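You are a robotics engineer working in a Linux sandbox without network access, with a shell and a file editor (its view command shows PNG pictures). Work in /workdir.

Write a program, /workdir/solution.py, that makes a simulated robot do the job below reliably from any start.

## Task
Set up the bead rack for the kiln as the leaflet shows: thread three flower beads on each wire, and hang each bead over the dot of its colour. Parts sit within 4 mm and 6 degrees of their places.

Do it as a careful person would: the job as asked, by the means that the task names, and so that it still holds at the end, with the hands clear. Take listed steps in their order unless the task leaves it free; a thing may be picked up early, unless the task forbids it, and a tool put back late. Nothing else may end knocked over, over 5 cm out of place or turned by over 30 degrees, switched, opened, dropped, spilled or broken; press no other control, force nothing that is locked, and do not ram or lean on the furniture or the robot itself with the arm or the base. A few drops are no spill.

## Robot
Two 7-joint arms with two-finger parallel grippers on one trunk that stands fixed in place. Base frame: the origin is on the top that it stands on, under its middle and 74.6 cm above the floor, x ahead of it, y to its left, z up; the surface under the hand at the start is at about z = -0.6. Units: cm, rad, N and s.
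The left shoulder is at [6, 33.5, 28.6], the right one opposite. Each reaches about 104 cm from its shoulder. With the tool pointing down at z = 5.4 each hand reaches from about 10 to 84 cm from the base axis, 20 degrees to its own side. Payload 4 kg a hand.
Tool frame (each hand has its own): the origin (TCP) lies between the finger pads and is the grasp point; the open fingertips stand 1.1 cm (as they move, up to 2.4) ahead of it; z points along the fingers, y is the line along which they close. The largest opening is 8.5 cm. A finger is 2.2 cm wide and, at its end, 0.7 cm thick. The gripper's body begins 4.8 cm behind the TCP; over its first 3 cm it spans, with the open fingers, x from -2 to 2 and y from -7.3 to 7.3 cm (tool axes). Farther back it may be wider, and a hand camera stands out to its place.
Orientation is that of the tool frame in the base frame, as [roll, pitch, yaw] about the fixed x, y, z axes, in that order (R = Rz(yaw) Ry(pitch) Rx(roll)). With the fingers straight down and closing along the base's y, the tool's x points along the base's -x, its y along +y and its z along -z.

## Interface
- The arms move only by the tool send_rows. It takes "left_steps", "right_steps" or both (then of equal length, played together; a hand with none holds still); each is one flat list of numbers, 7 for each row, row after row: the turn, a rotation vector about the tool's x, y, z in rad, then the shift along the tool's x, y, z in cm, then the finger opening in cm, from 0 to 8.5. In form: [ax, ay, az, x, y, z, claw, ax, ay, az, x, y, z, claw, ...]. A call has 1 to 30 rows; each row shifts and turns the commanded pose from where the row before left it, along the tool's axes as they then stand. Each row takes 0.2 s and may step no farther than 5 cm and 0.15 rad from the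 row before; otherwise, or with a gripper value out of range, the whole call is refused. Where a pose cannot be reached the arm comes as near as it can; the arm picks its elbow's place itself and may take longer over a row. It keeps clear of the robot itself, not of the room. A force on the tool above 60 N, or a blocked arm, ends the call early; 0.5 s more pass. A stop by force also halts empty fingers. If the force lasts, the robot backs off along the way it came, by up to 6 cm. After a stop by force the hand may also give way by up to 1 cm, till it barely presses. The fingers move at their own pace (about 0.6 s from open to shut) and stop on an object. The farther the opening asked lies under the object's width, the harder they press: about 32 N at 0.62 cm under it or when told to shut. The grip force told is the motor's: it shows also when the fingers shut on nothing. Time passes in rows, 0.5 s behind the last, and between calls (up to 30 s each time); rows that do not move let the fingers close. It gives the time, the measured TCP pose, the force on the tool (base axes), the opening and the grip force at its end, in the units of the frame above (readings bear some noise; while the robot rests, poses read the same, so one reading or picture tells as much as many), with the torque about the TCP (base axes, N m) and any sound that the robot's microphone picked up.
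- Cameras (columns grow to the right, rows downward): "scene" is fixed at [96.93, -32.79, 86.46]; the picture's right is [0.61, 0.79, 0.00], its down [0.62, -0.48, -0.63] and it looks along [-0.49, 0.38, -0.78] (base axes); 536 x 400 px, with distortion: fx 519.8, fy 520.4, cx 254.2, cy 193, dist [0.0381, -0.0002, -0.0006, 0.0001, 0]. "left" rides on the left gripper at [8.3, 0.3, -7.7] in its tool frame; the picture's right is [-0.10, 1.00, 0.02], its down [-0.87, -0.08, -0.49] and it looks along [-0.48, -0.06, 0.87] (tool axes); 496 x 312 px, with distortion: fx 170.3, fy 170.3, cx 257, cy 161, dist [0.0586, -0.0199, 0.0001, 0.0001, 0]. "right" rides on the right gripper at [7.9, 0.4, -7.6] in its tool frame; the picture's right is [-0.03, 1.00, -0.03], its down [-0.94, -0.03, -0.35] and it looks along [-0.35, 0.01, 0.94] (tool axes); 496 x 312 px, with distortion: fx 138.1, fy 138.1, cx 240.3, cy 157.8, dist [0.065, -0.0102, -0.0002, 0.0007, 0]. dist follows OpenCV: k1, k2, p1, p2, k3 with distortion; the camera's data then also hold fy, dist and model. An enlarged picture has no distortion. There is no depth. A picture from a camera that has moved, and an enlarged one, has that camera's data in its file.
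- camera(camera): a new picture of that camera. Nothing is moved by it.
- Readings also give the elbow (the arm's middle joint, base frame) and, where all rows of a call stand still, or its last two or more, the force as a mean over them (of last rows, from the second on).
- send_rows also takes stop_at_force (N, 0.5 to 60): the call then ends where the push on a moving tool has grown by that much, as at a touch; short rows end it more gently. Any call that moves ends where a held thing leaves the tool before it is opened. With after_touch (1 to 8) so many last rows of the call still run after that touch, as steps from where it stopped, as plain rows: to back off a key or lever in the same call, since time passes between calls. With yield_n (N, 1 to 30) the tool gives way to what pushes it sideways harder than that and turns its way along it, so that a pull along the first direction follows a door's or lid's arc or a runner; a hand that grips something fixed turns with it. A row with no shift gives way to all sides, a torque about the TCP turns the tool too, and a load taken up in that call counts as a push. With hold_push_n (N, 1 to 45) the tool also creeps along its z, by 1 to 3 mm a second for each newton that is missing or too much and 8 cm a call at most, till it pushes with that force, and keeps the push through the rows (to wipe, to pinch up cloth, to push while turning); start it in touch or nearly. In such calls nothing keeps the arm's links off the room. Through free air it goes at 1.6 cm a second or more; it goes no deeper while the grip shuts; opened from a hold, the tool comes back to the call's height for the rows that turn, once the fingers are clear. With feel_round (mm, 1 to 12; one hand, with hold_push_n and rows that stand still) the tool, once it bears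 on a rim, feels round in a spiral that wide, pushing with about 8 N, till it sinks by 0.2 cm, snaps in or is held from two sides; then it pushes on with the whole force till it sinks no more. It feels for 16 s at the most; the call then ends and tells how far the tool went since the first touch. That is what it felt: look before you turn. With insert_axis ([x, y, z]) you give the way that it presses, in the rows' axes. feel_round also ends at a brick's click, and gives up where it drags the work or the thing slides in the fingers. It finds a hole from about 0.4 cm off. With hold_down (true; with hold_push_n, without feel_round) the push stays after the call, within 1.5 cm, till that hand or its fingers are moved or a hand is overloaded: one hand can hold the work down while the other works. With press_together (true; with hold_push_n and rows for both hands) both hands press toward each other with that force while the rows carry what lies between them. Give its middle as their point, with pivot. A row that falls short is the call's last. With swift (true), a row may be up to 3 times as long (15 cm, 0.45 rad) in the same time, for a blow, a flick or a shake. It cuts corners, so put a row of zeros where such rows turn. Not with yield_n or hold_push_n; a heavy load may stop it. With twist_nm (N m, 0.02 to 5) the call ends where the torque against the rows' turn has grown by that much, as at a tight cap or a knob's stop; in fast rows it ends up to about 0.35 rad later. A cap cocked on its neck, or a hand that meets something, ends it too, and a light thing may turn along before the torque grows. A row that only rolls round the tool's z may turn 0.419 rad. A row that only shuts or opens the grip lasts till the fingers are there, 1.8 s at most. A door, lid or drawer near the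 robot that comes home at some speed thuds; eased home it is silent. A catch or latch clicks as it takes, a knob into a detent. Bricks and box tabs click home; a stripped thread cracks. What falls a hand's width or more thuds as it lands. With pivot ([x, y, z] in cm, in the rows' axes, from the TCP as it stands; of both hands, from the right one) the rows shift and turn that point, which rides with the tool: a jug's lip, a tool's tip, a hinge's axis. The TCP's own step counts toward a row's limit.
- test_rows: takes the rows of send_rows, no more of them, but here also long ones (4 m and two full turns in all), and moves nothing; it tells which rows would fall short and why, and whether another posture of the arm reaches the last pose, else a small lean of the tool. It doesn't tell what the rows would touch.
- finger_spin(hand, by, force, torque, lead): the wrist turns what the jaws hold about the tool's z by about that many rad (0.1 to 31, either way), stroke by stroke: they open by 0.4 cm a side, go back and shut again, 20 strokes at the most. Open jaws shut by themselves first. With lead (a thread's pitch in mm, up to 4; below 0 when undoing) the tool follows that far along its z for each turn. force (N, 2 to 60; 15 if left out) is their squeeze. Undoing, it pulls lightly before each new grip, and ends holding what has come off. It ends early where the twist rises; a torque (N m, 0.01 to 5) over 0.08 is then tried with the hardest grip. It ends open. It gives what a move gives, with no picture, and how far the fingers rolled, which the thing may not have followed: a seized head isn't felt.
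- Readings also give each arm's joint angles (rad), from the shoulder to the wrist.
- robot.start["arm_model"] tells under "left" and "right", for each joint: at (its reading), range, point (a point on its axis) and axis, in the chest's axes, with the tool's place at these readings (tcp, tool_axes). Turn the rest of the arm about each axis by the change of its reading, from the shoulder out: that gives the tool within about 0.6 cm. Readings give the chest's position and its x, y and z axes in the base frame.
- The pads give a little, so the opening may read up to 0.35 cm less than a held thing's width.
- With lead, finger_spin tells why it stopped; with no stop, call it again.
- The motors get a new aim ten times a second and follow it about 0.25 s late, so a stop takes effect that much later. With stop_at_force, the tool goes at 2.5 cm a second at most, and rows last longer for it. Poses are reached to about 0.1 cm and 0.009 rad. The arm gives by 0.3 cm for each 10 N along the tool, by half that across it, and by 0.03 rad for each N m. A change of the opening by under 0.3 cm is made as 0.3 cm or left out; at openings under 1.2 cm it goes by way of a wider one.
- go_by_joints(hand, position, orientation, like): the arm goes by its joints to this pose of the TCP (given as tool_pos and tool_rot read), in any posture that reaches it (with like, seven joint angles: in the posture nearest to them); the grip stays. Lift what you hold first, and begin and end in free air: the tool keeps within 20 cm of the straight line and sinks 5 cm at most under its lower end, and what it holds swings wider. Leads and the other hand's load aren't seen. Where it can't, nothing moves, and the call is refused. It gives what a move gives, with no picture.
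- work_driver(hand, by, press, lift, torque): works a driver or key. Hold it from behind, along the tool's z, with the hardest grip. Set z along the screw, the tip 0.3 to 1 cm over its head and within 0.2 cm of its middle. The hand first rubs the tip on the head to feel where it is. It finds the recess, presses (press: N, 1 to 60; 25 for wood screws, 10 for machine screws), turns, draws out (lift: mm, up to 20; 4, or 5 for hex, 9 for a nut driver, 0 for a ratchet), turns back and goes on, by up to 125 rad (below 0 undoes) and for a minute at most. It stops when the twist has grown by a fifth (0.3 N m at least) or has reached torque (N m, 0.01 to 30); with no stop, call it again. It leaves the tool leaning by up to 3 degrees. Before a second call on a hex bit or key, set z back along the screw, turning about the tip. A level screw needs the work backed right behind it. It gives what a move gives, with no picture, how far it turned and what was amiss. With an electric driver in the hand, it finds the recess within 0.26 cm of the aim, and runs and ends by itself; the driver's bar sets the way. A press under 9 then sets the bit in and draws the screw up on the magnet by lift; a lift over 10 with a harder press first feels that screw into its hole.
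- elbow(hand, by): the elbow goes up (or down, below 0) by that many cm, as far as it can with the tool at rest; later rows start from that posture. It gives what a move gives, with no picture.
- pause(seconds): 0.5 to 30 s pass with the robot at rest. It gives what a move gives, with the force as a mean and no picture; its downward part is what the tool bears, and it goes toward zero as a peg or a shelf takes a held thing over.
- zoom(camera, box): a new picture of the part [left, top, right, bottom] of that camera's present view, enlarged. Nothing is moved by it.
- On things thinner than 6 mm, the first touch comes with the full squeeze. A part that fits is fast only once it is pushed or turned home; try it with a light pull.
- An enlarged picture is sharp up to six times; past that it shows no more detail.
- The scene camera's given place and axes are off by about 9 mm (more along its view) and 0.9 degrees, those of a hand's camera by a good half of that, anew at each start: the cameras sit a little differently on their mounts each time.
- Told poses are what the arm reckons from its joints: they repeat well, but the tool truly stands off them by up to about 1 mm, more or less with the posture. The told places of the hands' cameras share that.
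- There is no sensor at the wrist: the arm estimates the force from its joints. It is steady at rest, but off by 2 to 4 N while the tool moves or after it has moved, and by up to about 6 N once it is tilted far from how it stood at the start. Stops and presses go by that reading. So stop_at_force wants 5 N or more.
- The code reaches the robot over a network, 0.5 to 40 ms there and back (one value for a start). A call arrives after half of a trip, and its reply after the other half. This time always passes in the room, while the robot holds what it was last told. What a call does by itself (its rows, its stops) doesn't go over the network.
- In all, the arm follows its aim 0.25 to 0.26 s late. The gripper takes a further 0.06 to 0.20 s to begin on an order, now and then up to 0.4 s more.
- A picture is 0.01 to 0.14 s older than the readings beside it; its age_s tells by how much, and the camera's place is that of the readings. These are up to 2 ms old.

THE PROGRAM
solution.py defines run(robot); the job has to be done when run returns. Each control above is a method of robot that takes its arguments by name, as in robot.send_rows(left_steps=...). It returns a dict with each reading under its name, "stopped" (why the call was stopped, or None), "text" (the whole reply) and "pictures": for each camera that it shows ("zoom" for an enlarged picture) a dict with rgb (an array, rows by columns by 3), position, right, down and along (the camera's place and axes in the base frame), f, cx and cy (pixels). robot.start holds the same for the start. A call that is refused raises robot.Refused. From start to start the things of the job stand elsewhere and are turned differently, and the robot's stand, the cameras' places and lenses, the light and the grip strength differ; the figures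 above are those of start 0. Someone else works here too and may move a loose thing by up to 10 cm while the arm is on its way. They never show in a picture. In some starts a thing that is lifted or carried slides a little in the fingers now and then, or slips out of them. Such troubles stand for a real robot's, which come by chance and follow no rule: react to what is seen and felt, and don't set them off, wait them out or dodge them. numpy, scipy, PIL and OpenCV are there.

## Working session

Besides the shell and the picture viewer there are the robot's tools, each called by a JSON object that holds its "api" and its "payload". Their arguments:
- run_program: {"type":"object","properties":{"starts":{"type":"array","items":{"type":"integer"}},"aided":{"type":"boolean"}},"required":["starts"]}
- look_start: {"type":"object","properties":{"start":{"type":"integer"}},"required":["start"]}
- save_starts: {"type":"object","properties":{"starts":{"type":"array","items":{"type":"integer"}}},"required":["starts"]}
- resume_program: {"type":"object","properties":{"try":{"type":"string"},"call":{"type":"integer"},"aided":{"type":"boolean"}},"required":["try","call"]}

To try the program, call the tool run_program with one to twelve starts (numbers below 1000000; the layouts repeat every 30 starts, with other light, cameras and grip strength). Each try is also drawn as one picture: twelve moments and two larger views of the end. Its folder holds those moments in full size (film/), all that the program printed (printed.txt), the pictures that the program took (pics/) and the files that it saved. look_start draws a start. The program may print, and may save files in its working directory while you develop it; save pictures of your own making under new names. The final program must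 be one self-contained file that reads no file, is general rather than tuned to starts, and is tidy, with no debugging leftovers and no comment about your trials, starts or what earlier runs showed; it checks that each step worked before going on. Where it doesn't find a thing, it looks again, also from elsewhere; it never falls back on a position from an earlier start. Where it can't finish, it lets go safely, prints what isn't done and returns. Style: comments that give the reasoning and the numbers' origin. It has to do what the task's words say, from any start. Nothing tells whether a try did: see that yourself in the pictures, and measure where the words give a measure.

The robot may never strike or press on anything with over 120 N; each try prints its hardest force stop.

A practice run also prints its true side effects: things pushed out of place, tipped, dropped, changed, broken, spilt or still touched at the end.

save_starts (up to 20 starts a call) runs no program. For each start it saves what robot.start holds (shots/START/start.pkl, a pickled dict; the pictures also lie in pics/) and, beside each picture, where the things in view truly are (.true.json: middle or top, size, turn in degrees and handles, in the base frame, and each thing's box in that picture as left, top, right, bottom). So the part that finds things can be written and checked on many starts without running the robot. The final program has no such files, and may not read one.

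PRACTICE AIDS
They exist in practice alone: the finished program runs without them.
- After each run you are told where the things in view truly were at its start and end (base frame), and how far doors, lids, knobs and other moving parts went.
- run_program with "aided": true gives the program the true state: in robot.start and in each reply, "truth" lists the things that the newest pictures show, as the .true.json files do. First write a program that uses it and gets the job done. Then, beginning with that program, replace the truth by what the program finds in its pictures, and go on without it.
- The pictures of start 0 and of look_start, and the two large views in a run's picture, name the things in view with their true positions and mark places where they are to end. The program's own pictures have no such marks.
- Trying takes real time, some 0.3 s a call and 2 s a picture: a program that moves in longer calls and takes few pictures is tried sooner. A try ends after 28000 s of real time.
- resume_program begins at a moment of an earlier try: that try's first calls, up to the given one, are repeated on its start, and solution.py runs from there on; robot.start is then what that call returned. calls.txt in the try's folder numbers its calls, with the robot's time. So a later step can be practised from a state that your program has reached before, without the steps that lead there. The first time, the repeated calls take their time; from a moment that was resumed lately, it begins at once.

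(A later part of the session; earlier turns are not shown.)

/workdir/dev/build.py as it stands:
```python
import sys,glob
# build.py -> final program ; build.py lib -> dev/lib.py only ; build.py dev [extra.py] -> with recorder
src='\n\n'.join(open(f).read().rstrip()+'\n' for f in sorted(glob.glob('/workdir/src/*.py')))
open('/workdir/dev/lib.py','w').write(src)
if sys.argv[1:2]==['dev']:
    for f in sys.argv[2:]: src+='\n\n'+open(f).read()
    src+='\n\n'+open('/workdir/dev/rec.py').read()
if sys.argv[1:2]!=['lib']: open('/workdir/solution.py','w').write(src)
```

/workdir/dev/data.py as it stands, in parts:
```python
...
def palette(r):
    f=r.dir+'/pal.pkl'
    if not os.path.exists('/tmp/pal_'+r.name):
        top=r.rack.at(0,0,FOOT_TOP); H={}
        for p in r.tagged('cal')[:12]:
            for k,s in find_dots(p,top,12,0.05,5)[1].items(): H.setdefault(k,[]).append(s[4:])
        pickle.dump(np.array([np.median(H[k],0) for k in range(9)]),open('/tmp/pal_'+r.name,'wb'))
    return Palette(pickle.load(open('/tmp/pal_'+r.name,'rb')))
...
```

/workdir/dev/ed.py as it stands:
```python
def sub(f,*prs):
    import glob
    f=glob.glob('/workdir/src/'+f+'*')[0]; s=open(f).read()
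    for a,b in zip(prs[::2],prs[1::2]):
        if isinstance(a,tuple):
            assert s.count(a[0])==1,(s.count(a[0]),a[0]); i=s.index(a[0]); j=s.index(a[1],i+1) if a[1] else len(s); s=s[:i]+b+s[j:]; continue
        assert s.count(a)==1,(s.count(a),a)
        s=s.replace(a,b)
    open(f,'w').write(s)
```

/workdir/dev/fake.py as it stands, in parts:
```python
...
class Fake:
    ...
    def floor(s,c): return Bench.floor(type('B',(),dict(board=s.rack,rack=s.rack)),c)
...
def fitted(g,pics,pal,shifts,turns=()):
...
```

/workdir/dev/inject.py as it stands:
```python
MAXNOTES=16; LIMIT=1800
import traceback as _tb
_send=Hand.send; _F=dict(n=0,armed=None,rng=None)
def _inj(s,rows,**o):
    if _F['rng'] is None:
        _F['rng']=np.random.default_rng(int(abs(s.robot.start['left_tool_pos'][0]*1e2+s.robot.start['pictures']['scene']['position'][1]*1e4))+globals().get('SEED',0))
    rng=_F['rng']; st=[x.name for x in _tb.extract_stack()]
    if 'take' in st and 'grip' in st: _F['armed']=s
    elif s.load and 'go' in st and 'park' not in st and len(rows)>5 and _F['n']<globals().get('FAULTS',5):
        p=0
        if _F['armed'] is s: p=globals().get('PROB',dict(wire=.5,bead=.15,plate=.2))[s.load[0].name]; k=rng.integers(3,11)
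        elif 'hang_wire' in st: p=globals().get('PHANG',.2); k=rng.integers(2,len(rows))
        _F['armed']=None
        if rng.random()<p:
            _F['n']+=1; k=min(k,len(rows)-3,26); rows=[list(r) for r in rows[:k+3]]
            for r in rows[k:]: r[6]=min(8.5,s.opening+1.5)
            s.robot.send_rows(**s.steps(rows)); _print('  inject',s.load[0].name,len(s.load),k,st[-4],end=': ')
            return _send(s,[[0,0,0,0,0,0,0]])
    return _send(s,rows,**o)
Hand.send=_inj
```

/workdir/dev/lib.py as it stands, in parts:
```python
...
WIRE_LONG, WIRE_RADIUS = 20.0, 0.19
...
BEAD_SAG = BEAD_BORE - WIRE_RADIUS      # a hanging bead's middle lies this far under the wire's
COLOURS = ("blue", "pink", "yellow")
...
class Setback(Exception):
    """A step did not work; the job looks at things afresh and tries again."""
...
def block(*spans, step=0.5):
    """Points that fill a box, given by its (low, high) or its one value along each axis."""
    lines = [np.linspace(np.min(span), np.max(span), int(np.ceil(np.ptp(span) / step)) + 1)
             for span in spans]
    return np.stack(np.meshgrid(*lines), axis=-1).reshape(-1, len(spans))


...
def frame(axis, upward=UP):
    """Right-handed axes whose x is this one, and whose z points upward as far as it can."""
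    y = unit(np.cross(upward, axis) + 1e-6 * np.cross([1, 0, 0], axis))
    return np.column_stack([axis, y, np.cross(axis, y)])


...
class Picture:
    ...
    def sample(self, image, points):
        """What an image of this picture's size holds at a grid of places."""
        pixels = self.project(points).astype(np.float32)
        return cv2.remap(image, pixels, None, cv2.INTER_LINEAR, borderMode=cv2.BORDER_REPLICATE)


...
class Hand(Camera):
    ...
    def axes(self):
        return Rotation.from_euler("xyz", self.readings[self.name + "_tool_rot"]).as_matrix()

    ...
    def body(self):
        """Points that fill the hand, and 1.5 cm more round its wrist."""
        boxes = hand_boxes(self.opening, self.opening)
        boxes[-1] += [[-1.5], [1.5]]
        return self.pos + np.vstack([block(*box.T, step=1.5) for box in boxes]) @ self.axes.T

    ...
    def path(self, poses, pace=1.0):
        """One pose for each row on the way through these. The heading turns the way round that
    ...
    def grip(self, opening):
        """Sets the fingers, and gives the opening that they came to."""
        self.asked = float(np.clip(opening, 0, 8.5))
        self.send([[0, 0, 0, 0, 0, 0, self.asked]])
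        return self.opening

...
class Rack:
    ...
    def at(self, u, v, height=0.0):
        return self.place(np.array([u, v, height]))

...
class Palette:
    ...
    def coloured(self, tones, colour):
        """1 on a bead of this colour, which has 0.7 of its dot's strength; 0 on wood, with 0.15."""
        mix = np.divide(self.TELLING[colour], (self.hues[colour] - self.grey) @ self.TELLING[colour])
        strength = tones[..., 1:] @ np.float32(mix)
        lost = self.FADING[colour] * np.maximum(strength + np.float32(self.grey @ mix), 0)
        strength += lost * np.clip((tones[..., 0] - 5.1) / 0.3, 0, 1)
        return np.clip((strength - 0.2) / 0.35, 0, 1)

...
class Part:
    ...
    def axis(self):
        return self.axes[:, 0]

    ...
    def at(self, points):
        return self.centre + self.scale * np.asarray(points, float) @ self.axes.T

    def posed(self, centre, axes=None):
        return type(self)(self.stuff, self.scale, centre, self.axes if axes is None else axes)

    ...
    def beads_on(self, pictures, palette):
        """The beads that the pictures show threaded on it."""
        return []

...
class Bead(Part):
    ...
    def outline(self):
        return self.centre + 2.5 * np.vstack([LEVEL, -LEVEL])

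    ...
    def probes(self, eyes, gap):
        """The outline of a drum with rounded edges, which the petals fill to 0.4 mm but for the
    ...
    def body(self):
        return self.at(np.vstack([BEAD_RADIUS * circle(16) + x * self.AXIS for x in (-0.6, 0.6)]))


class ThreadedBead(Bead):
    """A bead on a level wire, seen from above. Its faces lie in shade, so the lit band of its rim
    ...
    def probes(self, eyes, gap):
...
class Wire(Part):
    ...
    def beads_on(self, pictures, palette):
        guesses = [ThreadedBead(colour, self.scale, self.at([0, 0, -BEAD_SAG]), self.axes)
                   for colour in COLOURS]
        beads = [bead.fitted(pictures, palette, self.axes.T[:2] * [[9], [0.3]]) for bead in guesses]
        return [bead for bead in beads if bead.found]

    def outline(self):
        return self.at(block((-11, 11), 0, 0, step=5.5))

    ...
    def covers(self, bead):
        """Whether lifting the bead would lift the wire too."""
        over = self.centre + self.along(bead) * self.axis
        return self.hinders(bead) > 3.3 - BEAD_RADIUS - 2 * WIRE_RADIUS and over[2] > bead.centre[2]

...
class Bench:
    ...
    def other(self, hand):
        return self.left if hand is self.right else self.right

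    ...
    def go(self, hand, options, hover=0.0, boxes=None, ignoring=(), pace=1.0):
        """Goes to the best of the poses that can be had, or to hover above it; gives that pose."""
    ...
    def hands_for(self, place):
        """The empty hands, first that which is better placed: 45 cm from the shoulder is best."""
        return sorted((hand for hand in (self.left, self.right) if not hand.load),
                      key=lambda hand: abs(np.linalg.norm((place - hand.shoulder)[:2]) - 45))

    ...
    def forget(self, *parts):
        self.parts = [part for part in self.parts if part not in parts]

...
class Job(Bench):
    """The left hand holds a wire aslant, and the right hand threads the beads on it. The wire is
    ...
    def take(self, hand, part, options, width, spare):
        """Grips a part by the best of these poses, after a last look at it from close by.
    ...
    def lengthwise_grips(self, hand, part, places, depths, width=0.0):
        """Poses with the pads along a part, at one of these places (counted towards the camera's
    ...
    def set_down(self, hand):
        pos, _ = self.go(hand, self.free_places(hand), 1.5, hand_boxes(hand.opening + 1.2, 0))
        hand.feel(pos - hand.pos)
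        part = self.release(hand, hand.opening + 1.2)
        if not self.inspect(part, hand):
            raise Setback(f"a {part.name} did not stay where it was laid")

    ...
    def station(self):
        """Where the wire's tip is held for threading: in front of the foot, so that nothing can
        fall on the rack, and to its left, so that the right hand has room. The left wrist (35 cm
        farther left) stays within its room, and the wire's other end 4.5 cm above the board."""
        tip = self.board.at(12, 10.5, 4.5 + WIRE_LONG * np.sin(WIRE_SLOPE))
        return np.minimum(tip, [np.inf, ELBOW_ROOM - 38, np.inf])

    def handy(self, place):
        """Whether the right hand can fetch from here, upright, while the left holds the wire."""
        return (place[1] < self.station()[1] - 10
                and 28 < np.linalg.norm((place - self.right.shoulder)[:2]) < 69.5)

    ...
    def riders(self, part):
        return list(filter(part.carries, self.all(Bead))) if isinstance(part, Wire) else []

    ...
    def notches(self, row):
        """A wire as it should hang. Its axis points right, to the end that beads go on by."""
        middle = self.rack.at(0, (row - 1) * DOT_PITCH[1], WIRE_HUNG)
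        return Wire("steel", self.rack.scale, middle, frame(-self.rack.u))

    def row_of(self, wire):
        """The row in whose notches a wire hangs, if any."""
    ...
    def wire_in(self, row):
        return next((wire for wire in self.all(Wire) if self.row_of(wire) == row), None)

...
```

```bash
cd /workdir && python3 - <<'E'
import sys; sys.path.insert(0,'dev')
from ed import sub
sub('30',
'''    def beads_on(self, pictures, palette):
        """The beads that the pictures show threaded on it."""
''','''    def beads_on(self, pictures, palette, expected=0):
        """The beads that the pictures show threaded on it. Those expected need less proof."""
''',
'''    sure = 0.42

''','''    sure, sure_close = 0.55, 0.33

    def filled(self, picture, palette):
        """The share of it that has its colour. A dot that shows behind the wire fills under half."""
        facing = self.posed(self.centre, frame(self.axis, picture.eye - self.centre))
        band = facing.at(block((-0.4, 0.4), (-1, 1), 0.7, step=0.2))
        return palette.coloured(picture.sample(picture.tones, band[None]), self.stuff).mean()

''',
'''np.linalg.norm([along / 4, *aside]) < within

''','''np.linalg.norm([along / 7, *aside]) < within

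    def credible(self, floor):
        # Shadows along edges match by 0.6, and a piece of another wire, seen end-on, by 0.75.
        sunk = max(floor - self.centre[2], 0)
        return self.match > 0.62 + 0.4 * self.axis[2] ** 2 + 0.3 * sunk

''',
('''    def beads_on(self, pictures, palette):
        guesses''','''    def outline(self):
        return self.at(block((-11'''),'''    def beads_on(self, pictures, palette, expected=0):
        beads = []
        for colour in COLOURS:
            bead = ThreadedBead(colour, self.scale, self.at([0, 0, -BEAD_SAG]), self.axes)
            bead = bead.fitted(pictures, palette, self.axes.T[:2] * [[7], [0.3]])
            bead.match *= max(bead.filled(picture, palette) for picture in pictures)
            beads.append(bead)
        return [bead for rank, bead in enumerate(sorted(beads, key=lambda bead: -bead.match))
                if bead.found or rank < expected and bead.match > bead.sure_close]

''',
('''    def covers(self, bead):''','''    def probes(self, eyes, gap):
        """The flanks'''),'''    def covers(self, part):
        """Whether lifting another part would lift this wire too."""
        gaps = self.at(block((-10, 10), 0, 0))[:, None] - part.body()
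        across = np.linalg.norm(gaps[..., :2], axis=2) < 0.45
        return part is not self and np.any(across & (gaps[..., 2] > -0.1))

''')
sub('40','''                if part.credible(self.floor(part.centre)):
''','''                # What lies far from the guess may reach out of the pictures.
                framed = np.linalg.norm((part.centre - guess.centre)[:2]) < 3 or len(pictures) > 2
                if framed and part.credible(self.floor(part.centre)):
''')
sub('50',
'''wire.beads_on(pictures[-1:], self.palette)''','''wire.beads_on(pictures[-1:], self.palette, count)''',
'''            cost = 0.15 * np.linalg.norm(spot - self.board.at(-15, 10)) + 20 * (not self.handy(spot))
''','''            cost = 0.15 * np.linalg.norm(spot - self.board.at(-15, 10)) + 20 * (not self.handy(spot))
            if isinstance(part, Wire):      # that is for the left hand
                cost = 0.3 * np.linalg.norm(spot - self.station())
''',
'''        hand.asked = 0
        self.go(hand, options, 1.0, ignoring=[part])
        self.trouble, self.suspects = part.centre, [part.posed(part.centre + way)]
        self.forget(part)
''','''        hand.asked, self.trouble = 0, part.centre
        self.forget(part)
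        self.go(hand, options, 1.0, ignoring=[part])
        self.suspects = [part.posed(part.centre + way)]
''',
('''        return max(wires, key=lambda wire: (self.row_of(wire) == row''','''    def threadable'''),
'''        return max(wires, key=lambda wire: (
            not any(other.covers(wire) for other in wires), self.row_of(wire) == row,
            len(self.riders(wire)), sum(map(wire.hinders, blocked)), wire.centre @ self.board.v))

''',
'''        """The wire that was begun for this row, else the one that is most in the way of beads."""''',
'''        """Of the wires that lie uppermost, that begun for this row, else that most in the way."""''',
('''        try:
            self.take(self.left, wire, grips''','''        if len(load) > 1 and self.threadable'''),
'''        try:
            self.take(self.left, wire, grips, 2 * WIRE_RADIUS * wire.scale, WIRE_SPARE)
        except NoWay:
            self.fetch_wire(wire)
''',
'''    def shed_beads(self, end):''','''    def fetch_wire(self, wire):
        """Lays a wire that has rolled somewhere awkward in the open, by any hand and any grip."""
        for hand in self.hands_for(wire.centre):
            grips = self.lengthwise_grips(hand, wire, [0, *np.arange(-9.5, 10)], WIRE_DEPTHS)
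            try:
                self.take(hand, wire, grips, 2 * WIRE_RADIUS * wire.scale, WIRE_SPARE)
            except NoWay:
                continue
            self.set_down(hand)
            raise Setback("a wire had to be laid in the open")
        self.forget(wire)
        raise Setback("a wire cannot be gripped where it seems to lie")

    def shed_beads(self, end):''',
'''places, (0.6, 0.35, 0.08))]''','''places, WIRE_DEPTHS)]''',
'''BEAD_WIDE = 2.83 ''','''WIRE_SPARE = 1.15       # of opening, which should not be under the 1.2 cm that the jaws set well
WIRE_DEPTHS = 0.6, 0.35, 0.08   # of the fingertips past its middle; the last is for a bare top
BEAD_WIDE = 2.83 ''',
'''            self.suspects = [self.notches(row) for row in range(3) if not self.wire_in(row)]
''','''            self.suspects = [self.notches(row) for row in range(3) if not self.wire_in(row)
                             and np.linalg.norm(self.notches(row).centre - self.trouble) < 12]
''',
'''            elif hand.load and isinstance(hand.load[0], Bead):''',
'''            elif hand.load and isinstance(hand.load[0], Bead if hand is self.left else (Bead, Wire)):''',
'''        a bead. A plate or wire stays in the hand, and its step goes on from there."""''',
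'''        a bead. A plate, or the left hand's wire, is kept, and its step goes on from there."""''')
E
python3 dev/build.py lib; cat dev/fake.py
```

```text
"""Kinematic stand-in: checks planning on saved layouts. fake.py [-v] [-s SEED] [-p SLIPPROB] starts..."""
import sys,os,pickle,time,traceback
os.environ['OMP_NUM_THREADS']='1'; os.environ['OPENBLAS_NUM_THREADS']='1'
sys.path.insert(0,'/workdir/dev'); os.chdir('/workdir')
import lib
from lib import *
from lay import things
np.set_printoptions(precision=2,suppress=True,linewidth=200)
V='-v' in sys.argv
def stack():
    st=[x.name for x in traceback.extract_stack()[:-2]]
    return '>'.join(x for x in st[len(st)-st[::-1].index('run'):] if x not in('persist','send','make_row','string_row','follow','send_rows'))
def full(i):
    import glob
    for d in sorted(glob.glob(f'runs/0[1-9]*_start{i}/log.pkl'))[::-1]:
        L=pickle.load(open(d,'rb')); T=things(i)
        if L['start'].get('time',0)>1: continue
        for e in L['log'][:50]:
            for t in e.get('truth',[]):
                if 'centre' in t and not any(t['name']==o['name'] and np.linalg.norm(np.subtract(t['centre'],o['centre']))<1 for o in T): T.append(t)
        if any('foot' in t['name'] for t in T): return T
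class Fake:
    class Refused(Exception): pass
    def __init__(s,i,seed=0,slip=0):
        s.i=i; s.rng=np.random.default_rng(seed*100+i); s.slip=slip
        s.start=pickle.load(open(f'shots/{i}/start.pkl','rb')); s.R={k:v for k,v in s.start.items() if k!='pictures'}
        s.H={n:Hand(s,n,s.R) for n in('left','right')}; s.t=0; s.n=0; s.warn={}; s.near=(99,'')
        T=things(i); T=full(i) or T; foot=sorted([t for t in T if 'rack' in t['name'] and 'leaf' not in t['name']],key=lambda t:t['size'][0])[0]; bd='board' in foot['name']; sc=foot['size'][0]/(84 if bd else 21)
        s.rack=Rack([*foot['centre'][:2],foot['foot_top_z'][0]],np.radians(foot['yaw']),sc); s.P=[]; s.cups=[]
        if bd: s.rack.origin=s.rack.at(0,-2.5,1.2)
        cols=list(s.rng.permutation(COLOURS*3))
        for t in T:
            c=np.array(t['centre'],float); a=np.radians(t['yaw'])
            if 'plate' in t['name']: s.P.append(Plate('wood',sc,c,frame(level(a+np.pi/2))))
            elif 'wire' in t['name']: s.P.append(Wire('steel',sc,c,frame(level(a))))
            elif 'flower' in t['name']:
                l=s.rack.local(c)[:2]-BOARD_MIDDLE; k=np.argmax(abs(l)-BOARD_HALF); out=np.sign(l[k])*[s.rack.u,s.rack.v][k]; tl=np.radians(t['tilt'])
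                if t['foot_top_z'][1]-t['foot_top_z'][0]>2.5: tl=np.pi/2-tl if tl<0.6 else tl
                s.P.append(Bead(str(cols.pop()),sc,c,frame(np.cos(tl)*UP+np.sin(tl)*out)))
            elif 'rack' not in t['name'] and 'leaf' not in t['name']:
                s.cups.append(c+block(*[(-x/2,x/2) for x in t['size']],step=1)@turn(a*UP).T*[.85,.85,1])
        for g in(-8,-4,0):
            c=s.rack.at(27,g,1.75)
            if not any(isinstance(p,Wire) and np.linalg.norm(p.centre-c)<2 for p in s.P): s.P.append(Wire('steel',sc,c,frame(-s.rack.u))); s.note('made wire')
        for u in(-14,-26,-20):
            c=s.rack.at(u,-4,3.3); pl=[p for p in s.P if isinstance(p,Plate)]
            if len(pl)<2 and all(np.linalg.norm(p.centre-c)>6 for p in pl): s.P.append(Plate('wood',sc,c,frame(s.rack.v))); s.note('made plate')
        while cols: s.P.append(Bead(str(cols.pop()),sc,s.rack.at(-12+6*len(cols),14.5,.7),frame(UP)))
        for p in s.P: p.by=None; p.on=None
    def note(s,k): s.warn[k]=s.warn.get(k,0)+1
    def ik(s,h,q,pos,axes):
        lo,hi=h.model['range'].T
        for _ in range(4):
            tcp,ta,pts,ja=h.links(q); J=np.hstack([np.cross(ja,tcp-pts)/100,ja]).T; m=np.r_[(pos-tcp)/100,rotation(axes@ta.T)]
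            if np.linalg.norm(m)<3e-4: break
            q=np.clip(q+J.T@np.linalg.solve(J@J.T+1e-5*np.eye(6),m),lo,hi)
        return q,np.linalg.norm(m)<0.01,pts
    def put(s,h,pos,axes,q):
        s.R[h.name+'_tool_pos']=pos; s.R[h.name+'_tool_rot']=Rotation.from_matrix(axes).as_euler('xyz'); s.R[h.name+'_joint angles']=q
        for p in s.P:
            if p.by is h: p.centre=pos+axes@p.loc[0]; p.axes=axes@p.loc[1]
        for w in s.P:
            if isinstance(w,Wire) and w.by is h and abs(w.axis[2])>.6:
                sg=np.sign(w.axis[2]); g=(pos-w.centre)@w.axis; k=0
                for p in sorted([b for b in s.P if b.on is w],key=lambda b:sg*b.x):
                    if sg*(p.x-g)>0: p.x=g+sg*(1.1+(k+.5)*1.4*p.scale); k+=1
                    else:
                        e=w.at([-sg*10,0,0]); s.note('shed h%.0f'%(e[2]-s.floor(e))); p.on=None; p.axes=frame(UP); p.centre=e+sg*unit(w.axis*[1,1,0])*3.0*sum(b.on is w for b in s.P); p.centre[2]=s.floor(p.centre)+.7*p.scale
        for p in s.P:
            if p.on and not p.by: p.centre=p.on.centre+p.x*p.on.axis-0.2*UP; p.axes=p.on.axes
    def reply(s,text='',stopped=None): s.n+=1; return dict(s.R,text=text,stopped=stopped,time=s.t)
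    def test_rows(s,**kw): return s.send_rows(test=True,**kw)
    def send_rows(s,test=False,stop_at_force=None,**kw):
        if s.t>4000: raise KeyboardInterrupt
        n='left' if 'left_steps' in kw else 'right'; h=s.H[n]; o=s.H['left' if n=='right' else 'right']; pos,axes,q=h.pos,h.axes,h.joints; stopped=None; text=''
        rows=np.reshape(kw[n+'_steps'],(-1,7)); assert len(rows)<=30
        for r in rows:
            if not test: assert np.linalg.norm(r[:3])<=.15 and np.linalg.norm(r[3:6])<=5,r
            pos=pos+axes@r[3:6]; axes=axes@turn(r[:3]); q,ok,pts=s.ik(h,q,pos,axes)
            if not ok: text='would fall short' if test else 'out of reach'; break
            if test: continue
            if kw.get('hold_push_n'): min(s.P,key=lambda p:np.linalg.norm(p.centre+2*UP-h.pos)).centre+=pos-h.pos
            if stop_at_force and 'drag' in stack() and any(np.linalg.norm((p.centre-pos)[:2])<1.5 and p.body()[:,2].max()>pos[2]-2.37 for p in s.P): stopped='force'; break
            s.t+=0.2; s.put(h,pos,axes,q); s.fingers(h,r[6]); held=[p for p in s.P if p.by is h]
            B=hand_boxes(h.opening,h.opening)
            def gap(P):
                l=((P-pos)@axes)[:,None]; return np.maximum(B[:,0]-l,l-B[:,1]).max(2).min()
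            for p in s.P:
                if p.by is not h and not(p.by and isinstance(p,Wire) and 'thread' in stack()) and not(p.on and p.on.by is h) and np.linalg.norm(p.centre-pos)<22 and gap(p.body())<-0.12: s.note('hit %s %s'%(p.name,stack()))
            for c in s.cups:
                if np.linalg.norm(c.mean(0)-pos)<25 and gap(c)<0.5: s.note('CUP '+stack())
            if np.linalg.norm(o.pos-pos)<40:
                g=gap(o.pos+np.vstack([block(*b.T,step=2.5) for b in hand_boxes(o.opening,o.opening)])@o.axes.T)
                if g<s.near[0]: s.near=(float(round(g,1)),stack(),round(s.t),pos.round(),o.pos.round())
            if abs(pts[:,1]).max()>56: s.note('wide '+stack())
            if held and stop_at_force and isinstance(held[0],Plate) and abs(s.rack.local(held[0].centre)[0])<10 and s.rack.local(held[0].centre)[2]<FOOT_TOP+3.3: stopped='force'; break
            if held and not held[0].on and s.rack.local(held[0].centre)[2]>6 and s.rng.random()<s.slip and (not os.environ.get('ONCE') or held[0].name==os.environ['ONCE'] and not any('slip' in k for k in s.warn)):
                s.drop(held[0]); s.R[n+'_opening']=r[6]; stopped='the held thing left the tool'; s.note('slip '+held[0].name); break
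        if not test:
            s.t+=.5
            if V: _print('%.0f'%s.t,n[0],stack(),len(rows),h.pos,'o%.1f'%h.opening,h.joints,text)
        return s.reply(text,stopped)
    def floor(s,c): return Bench.floor(type('B',(),dict(board=s.rack,rack=s.rack)),c)
    def drop(s,p):
        c0=p.centre.copy(); l=s.rack.local(c0)
        if isinstance(p,Wire) and l[2]<10 and abs(l[0])<1.5 and abs(l[1])<6 and abs(wrap(l[1],5))<.7: p.by=None; p.centre=s.rack.at(l[0],l[1]-wrap(l[1],5),WIRE_HUNG); return
        if isinstance(p,Bead) and any(isinstance(w,Wire) and w.carries(p) for w in s.P): return s.fingers(p.by,5)
        for k in range(200):
            p.centre=c0.copy(); s.drop1(p,1.5+.06*k); B=p.body()
            if np.ptp(s.floor(B))==0 and KDTree(np.vstack([q.body() for q in s.P if q is not p and q.on is not p and not q.by])[:,:2]).query(B[:,:2])[0].min()>.4 and s.rack.local(p.centre)[1]>-11: break
    def drop1(s,p,sg):
        p.by=None; c=p.centre+s.rng.normal(size=3)*sg; sc=p.scale; a=s.rng.uniform(0,7)
        if isinstance(p,Bead): p.on=None; p.axes=frame(UP); c[2]=s.floor(c)+.7*sc
        if isinstance(p,Plate): p.__class__=FallenPlate; p.axes=frame(level(bearing(p.axis)+s.rng.normal()*.3+s.rng.choice([0,np.pi]))); p.centre=c; c[2]=s.floor(p.body()).max()+.7*sc
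        if isinstance(p,Wire):
            p.axes=frame(level(bearing(p.axis)+s.rng.normal()*.3)); p.centre=c; c[2]=s.floor(p.body()).max()+(1.2 if any(b.on is p for b in s.P) else .19)*sc
        p.centre=c
    def fingers(s,h,ask):
        held=[p for p in s.P if p.by is h]; key=h.name+'_opening'
        if held and ask<=h.opening: return
        if held:
            p=held[0]; p.by=None
            if getattr(p,'also',None) not in(None,h): p.by=p.also; p.axes=frame(p.axis,p.axes[:,1]); p.__class__=Plate; p.loc=(p.centre-p.by.pos)@p.by.axes,p.by.axes.T@p.axes; p.also=None
            elif isinstance(p,Bead):
                w=[w for w in s.P if isinstance(w,Wire) and w.carries(p)]
                if w:
                    w=w[0]; p.x=w.along(p)
                    if w.by: sg=np.sign(w.axis[2]); p.x=(w.by.pos-w.centre)@w.axis+sg*(1.1+(sum(b.on is w for b in s.P)+.5)*1.4*p.scale)
                    p.on=w
                else: p.axes=frame(UP); p.centre[2]=s.floor(p.centre)+.7*p.scale
        elif ask<h.opening-.05:
            for p in s.P:
                l=(p.body()-h.pos)@h.axes; k=(abs(l[:,0])<1.15)&(l[:,2]<fingertip(1))&(l[:,2]>-2)&(abs(l[:,1])<h.opening/2+.1)
                if k.sum()>3 and ask<np.ptp(l[k,1])+.05:
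                    ask={Bead:2.8*p.scale,Wire:.36}.get(type(p),np.ptp(l[k,1]))
                    if p.by: p.also=h
                    else: p.by=h; p.loc=(p.centre-h.pos)@h.axes,h.axes.T@p.axes
                    break
        s.R[key]=ask
    def go_by_joints(s,hand,position,orientation,like):
        h=s.H[hand]; q=np.array(like); p0,a0,_,_=h.links(q); pos,axes=np.array(position),Rotation.from_euler('xyz',orientation).as_matrix()
        for k in np.linspace(0,1,20): q,ok,_=s.ik(h,q,p0+k*(pos-p0),turn(k*rotation(axes@a0.T))@a0)
        s.put(h,pos,axes,q); s.t+=3; return s.reply()
    def elbow(s,hand,by):
        h=s.H[hand]; q=h.joints
        for _ in range(4): q=h.nearer(q,h.pos,h.axes,True)[0]
        s.put(h,h.pos,h.axes,q); s.t+=1.2; return s.reply()
    def zoom(s,camera,box):
        L=s.start['pictures'][camera]; eye,ax=s.H[camera].told() if camera in s.H else told_pose(L); k=L['rgb'].shape[1]/(box[2]-box[0])/8
        return dict(s.reply(),pictures=dict(zoom=dict(rgb=L['rgb'][::8,::8],position=eye,right=ax[:,0],down=ax[:,1],along=ax[:,2],f=L['f']*k,cx=(L['cx']-box[0])*k,cy=(L['cy']-box[1])*k)))
def fitted(g,pics,pal,shifts,turns=()):
    S=np.reshape(shifts,(-1,3)); best=g.posed(g.centre); d0=9e9
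    for p in F.P:
        if type(p) is FallenPlate and p.by and type(g) is Plate: p=Plate('wood',p.scale,p.centre,frame(p.axis,p.axes[:,1]))
        if (type(g) is type(p) or not isinstance(g,Plate)) and p.stuff==g.stuff and all(q.shows(p.body()).mean()>.2 for q in pics):
            d=p.centre-g.centre; k=np.clip(np.linalg.lstsq(S.T,d,rcond=None)[0],-1,1)
            if np.linalg.norm(k@S-d)<.5 and (type(g) is not ThreadedBead or p.on) and np.linalg.norm(d)<d0:
                d0=np.linalg.norm(d); ax=p.axis*np.sign(p.axis@g.axis+1e-9); A=turn(swing(g.axis,ax))@g.axes if len(turns) else g.axes
                if isinstance(p,Plate):
                    if p.axes[:,2]@g.axes[:,2]<.5: continue
                    A=frame(ax,p.axes[:,2])
                best=g.posed(g.centre+k@S,A); best.match=.9-np.linalg.norm(k@S-d)
    return best
def spotter(cls):
    def f(pics,pal,board,rack): return [p.posed(p.centre+[.2,.1,0]) for p in F.P if isinstance(p,cls) and not p.by and F.rack.local(p.centre)[2]<(6 if cls is Plate else 4) and any(q.shows(p.body()).all() for q in pics)]
    return f
def calibrate(s):
    s.board=s.rack=F.rack; s.palette=type('P',(),dict(pattern=[['pink','yellow','blue'],['yellow','blue','pink'],['blue','pink','yellow']])); s.park(s.left); s.park(s.right)
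    global JOB; JOB=s
Part.fitted=fitted; Bench.calibrate=calibrate; Bench.check_foot=lambda s,*a:None
lib.spot_beads,lib.spot_plates,lib.spot_wires=map(spotter,(Bead,Plate,Wire))
_print=print
def say(*a):
    m=' '.join(a); F.said.append(m[:30])
    if 'Setback' in m:
        tb=[x.name for x in traceback.extract_tb(sys.exc_info()[2])]; F.said[-1]=m[9:].replace('a part slipped out of the ','slip ').replace(' to where it is needed','')[:40]+'@'+'>'.join([x for x in tb[2:] if x not in('string_row','follow','send','approach')])
    if V: _print('***',F.said[-1])
    if len(F.said)>MAXN: raise KeyboardInterrupt
lib.print=say; MAXN=3
def one(i,seed=0,slip=0):
    global F
    F=Fake(i,seed,slip); F.said=[]; t=time.process_time()
    try: lib.run(F)
    except KeyboardInterrupt: pass
    except Exception: F.said.append(''.join(traceback.format_exc().splitlines(True)[-6:]))
    said=[]
    for m in F.said:
        if m not in said: said.append(m)
    return '%d t=%.0f cpu=%.0f near=%s %s %s'%(i,F.t,time.process_time()-t,F.near if F.near[0]<0 else F.near[0],' | '.join(said).replace('The rack is set up.','OK'),F.warn or '')
if __name__=='__main__':
    A=[a for a in sys.argv[1:] if a!='-v']; o={}
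    while A and A[0] in('-s','-p','-n'): o[A[0]]=float(A[1]); A=A[2:]
    MAXN=o.get('-n',3); S=[(int(a),int(o.get('-s',0)),o.get('-p',0)) for a in (A or range(30))]
    if len(S)==1: _print(one(*S[0]))
    else:
        from multiprocessing import Pool
        with Pool(2) as P:
            for r in [P.apply_async(one,a) for a in S]: _print(r.get(),flush=True)
```

```bash
cd /workdir && sed -i 's/^Part.fitted=fitted; /Part.fitted=fitted; ThreadedBead.filled=lambda *a:1; /' dev/fake.py && cd dev && (ONCE=wire python3 fake.py -p 0.15 -n 6 0 2 3 6 7 11 15 16 18 21 23 27 2>&1 | cut -c1-220); cd .. && cat > dev/wireonly.py <<'E'
PROB=dict(wire=1,bead=0,plate=0); FAULTS=4; PHANG=0; MAXNOTES=9
def _stop(s): raise KeyboardInterrupt('reached threading')
Job.thread=_stop
E
python3 dev/build.py dev dev/inject.py dev/wireonly.py
```

```text
0 t=677 cpu=22 near=4.4 slip left hand.@hang_wire>go | OK {'slip wire': 1, 'shed h1': 3}
2 t=640 cpu=15 near=2.8 slip left hand.@offer_wire>go | OK {'slip wire': 1}
3 t=552 cpu=15 near=3.0 slip left hand.@hang_wire>go | OK {'slip wire': 1}
6 t=577 cpu=12 near=2.8 slip left hand.@offer_wire>go | OK {'slip wire': 1}
7 t=696 cpu=18 near=2.6 slip left hand.@offer_wire>go | OK {'slip wire': 1}
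11 t=545 cpu=12 near=1.4 slip left hand.@offer_wire>go | OK {'slip wire': 1}
15 t=616 cpu=14 near=4.4 slip left hand.@hang_wire>feel | OK {'slip wire': 1}
16 t=597 cpu=14 near=1.9 slip left hand.@offer_wire>go | OK {'slip wire': 1}
18 t=569 cpu=17 near=4.4 slip left hand.@offer_wire>go | OK {'slip wire': 1}
21 t=515 cpu=12 near=3.9 slip left hand.@offer_wire>go | OK {'slip wire': 1}
23 t=533 cpu=13 near=3.5 slip left hand.@offer_wire>go | OK {'slip wire': 1}
27 t=528 cpu=12 near=4.4 slip left hand.@offer_wire>go | OK {'slip wire': 1}
```

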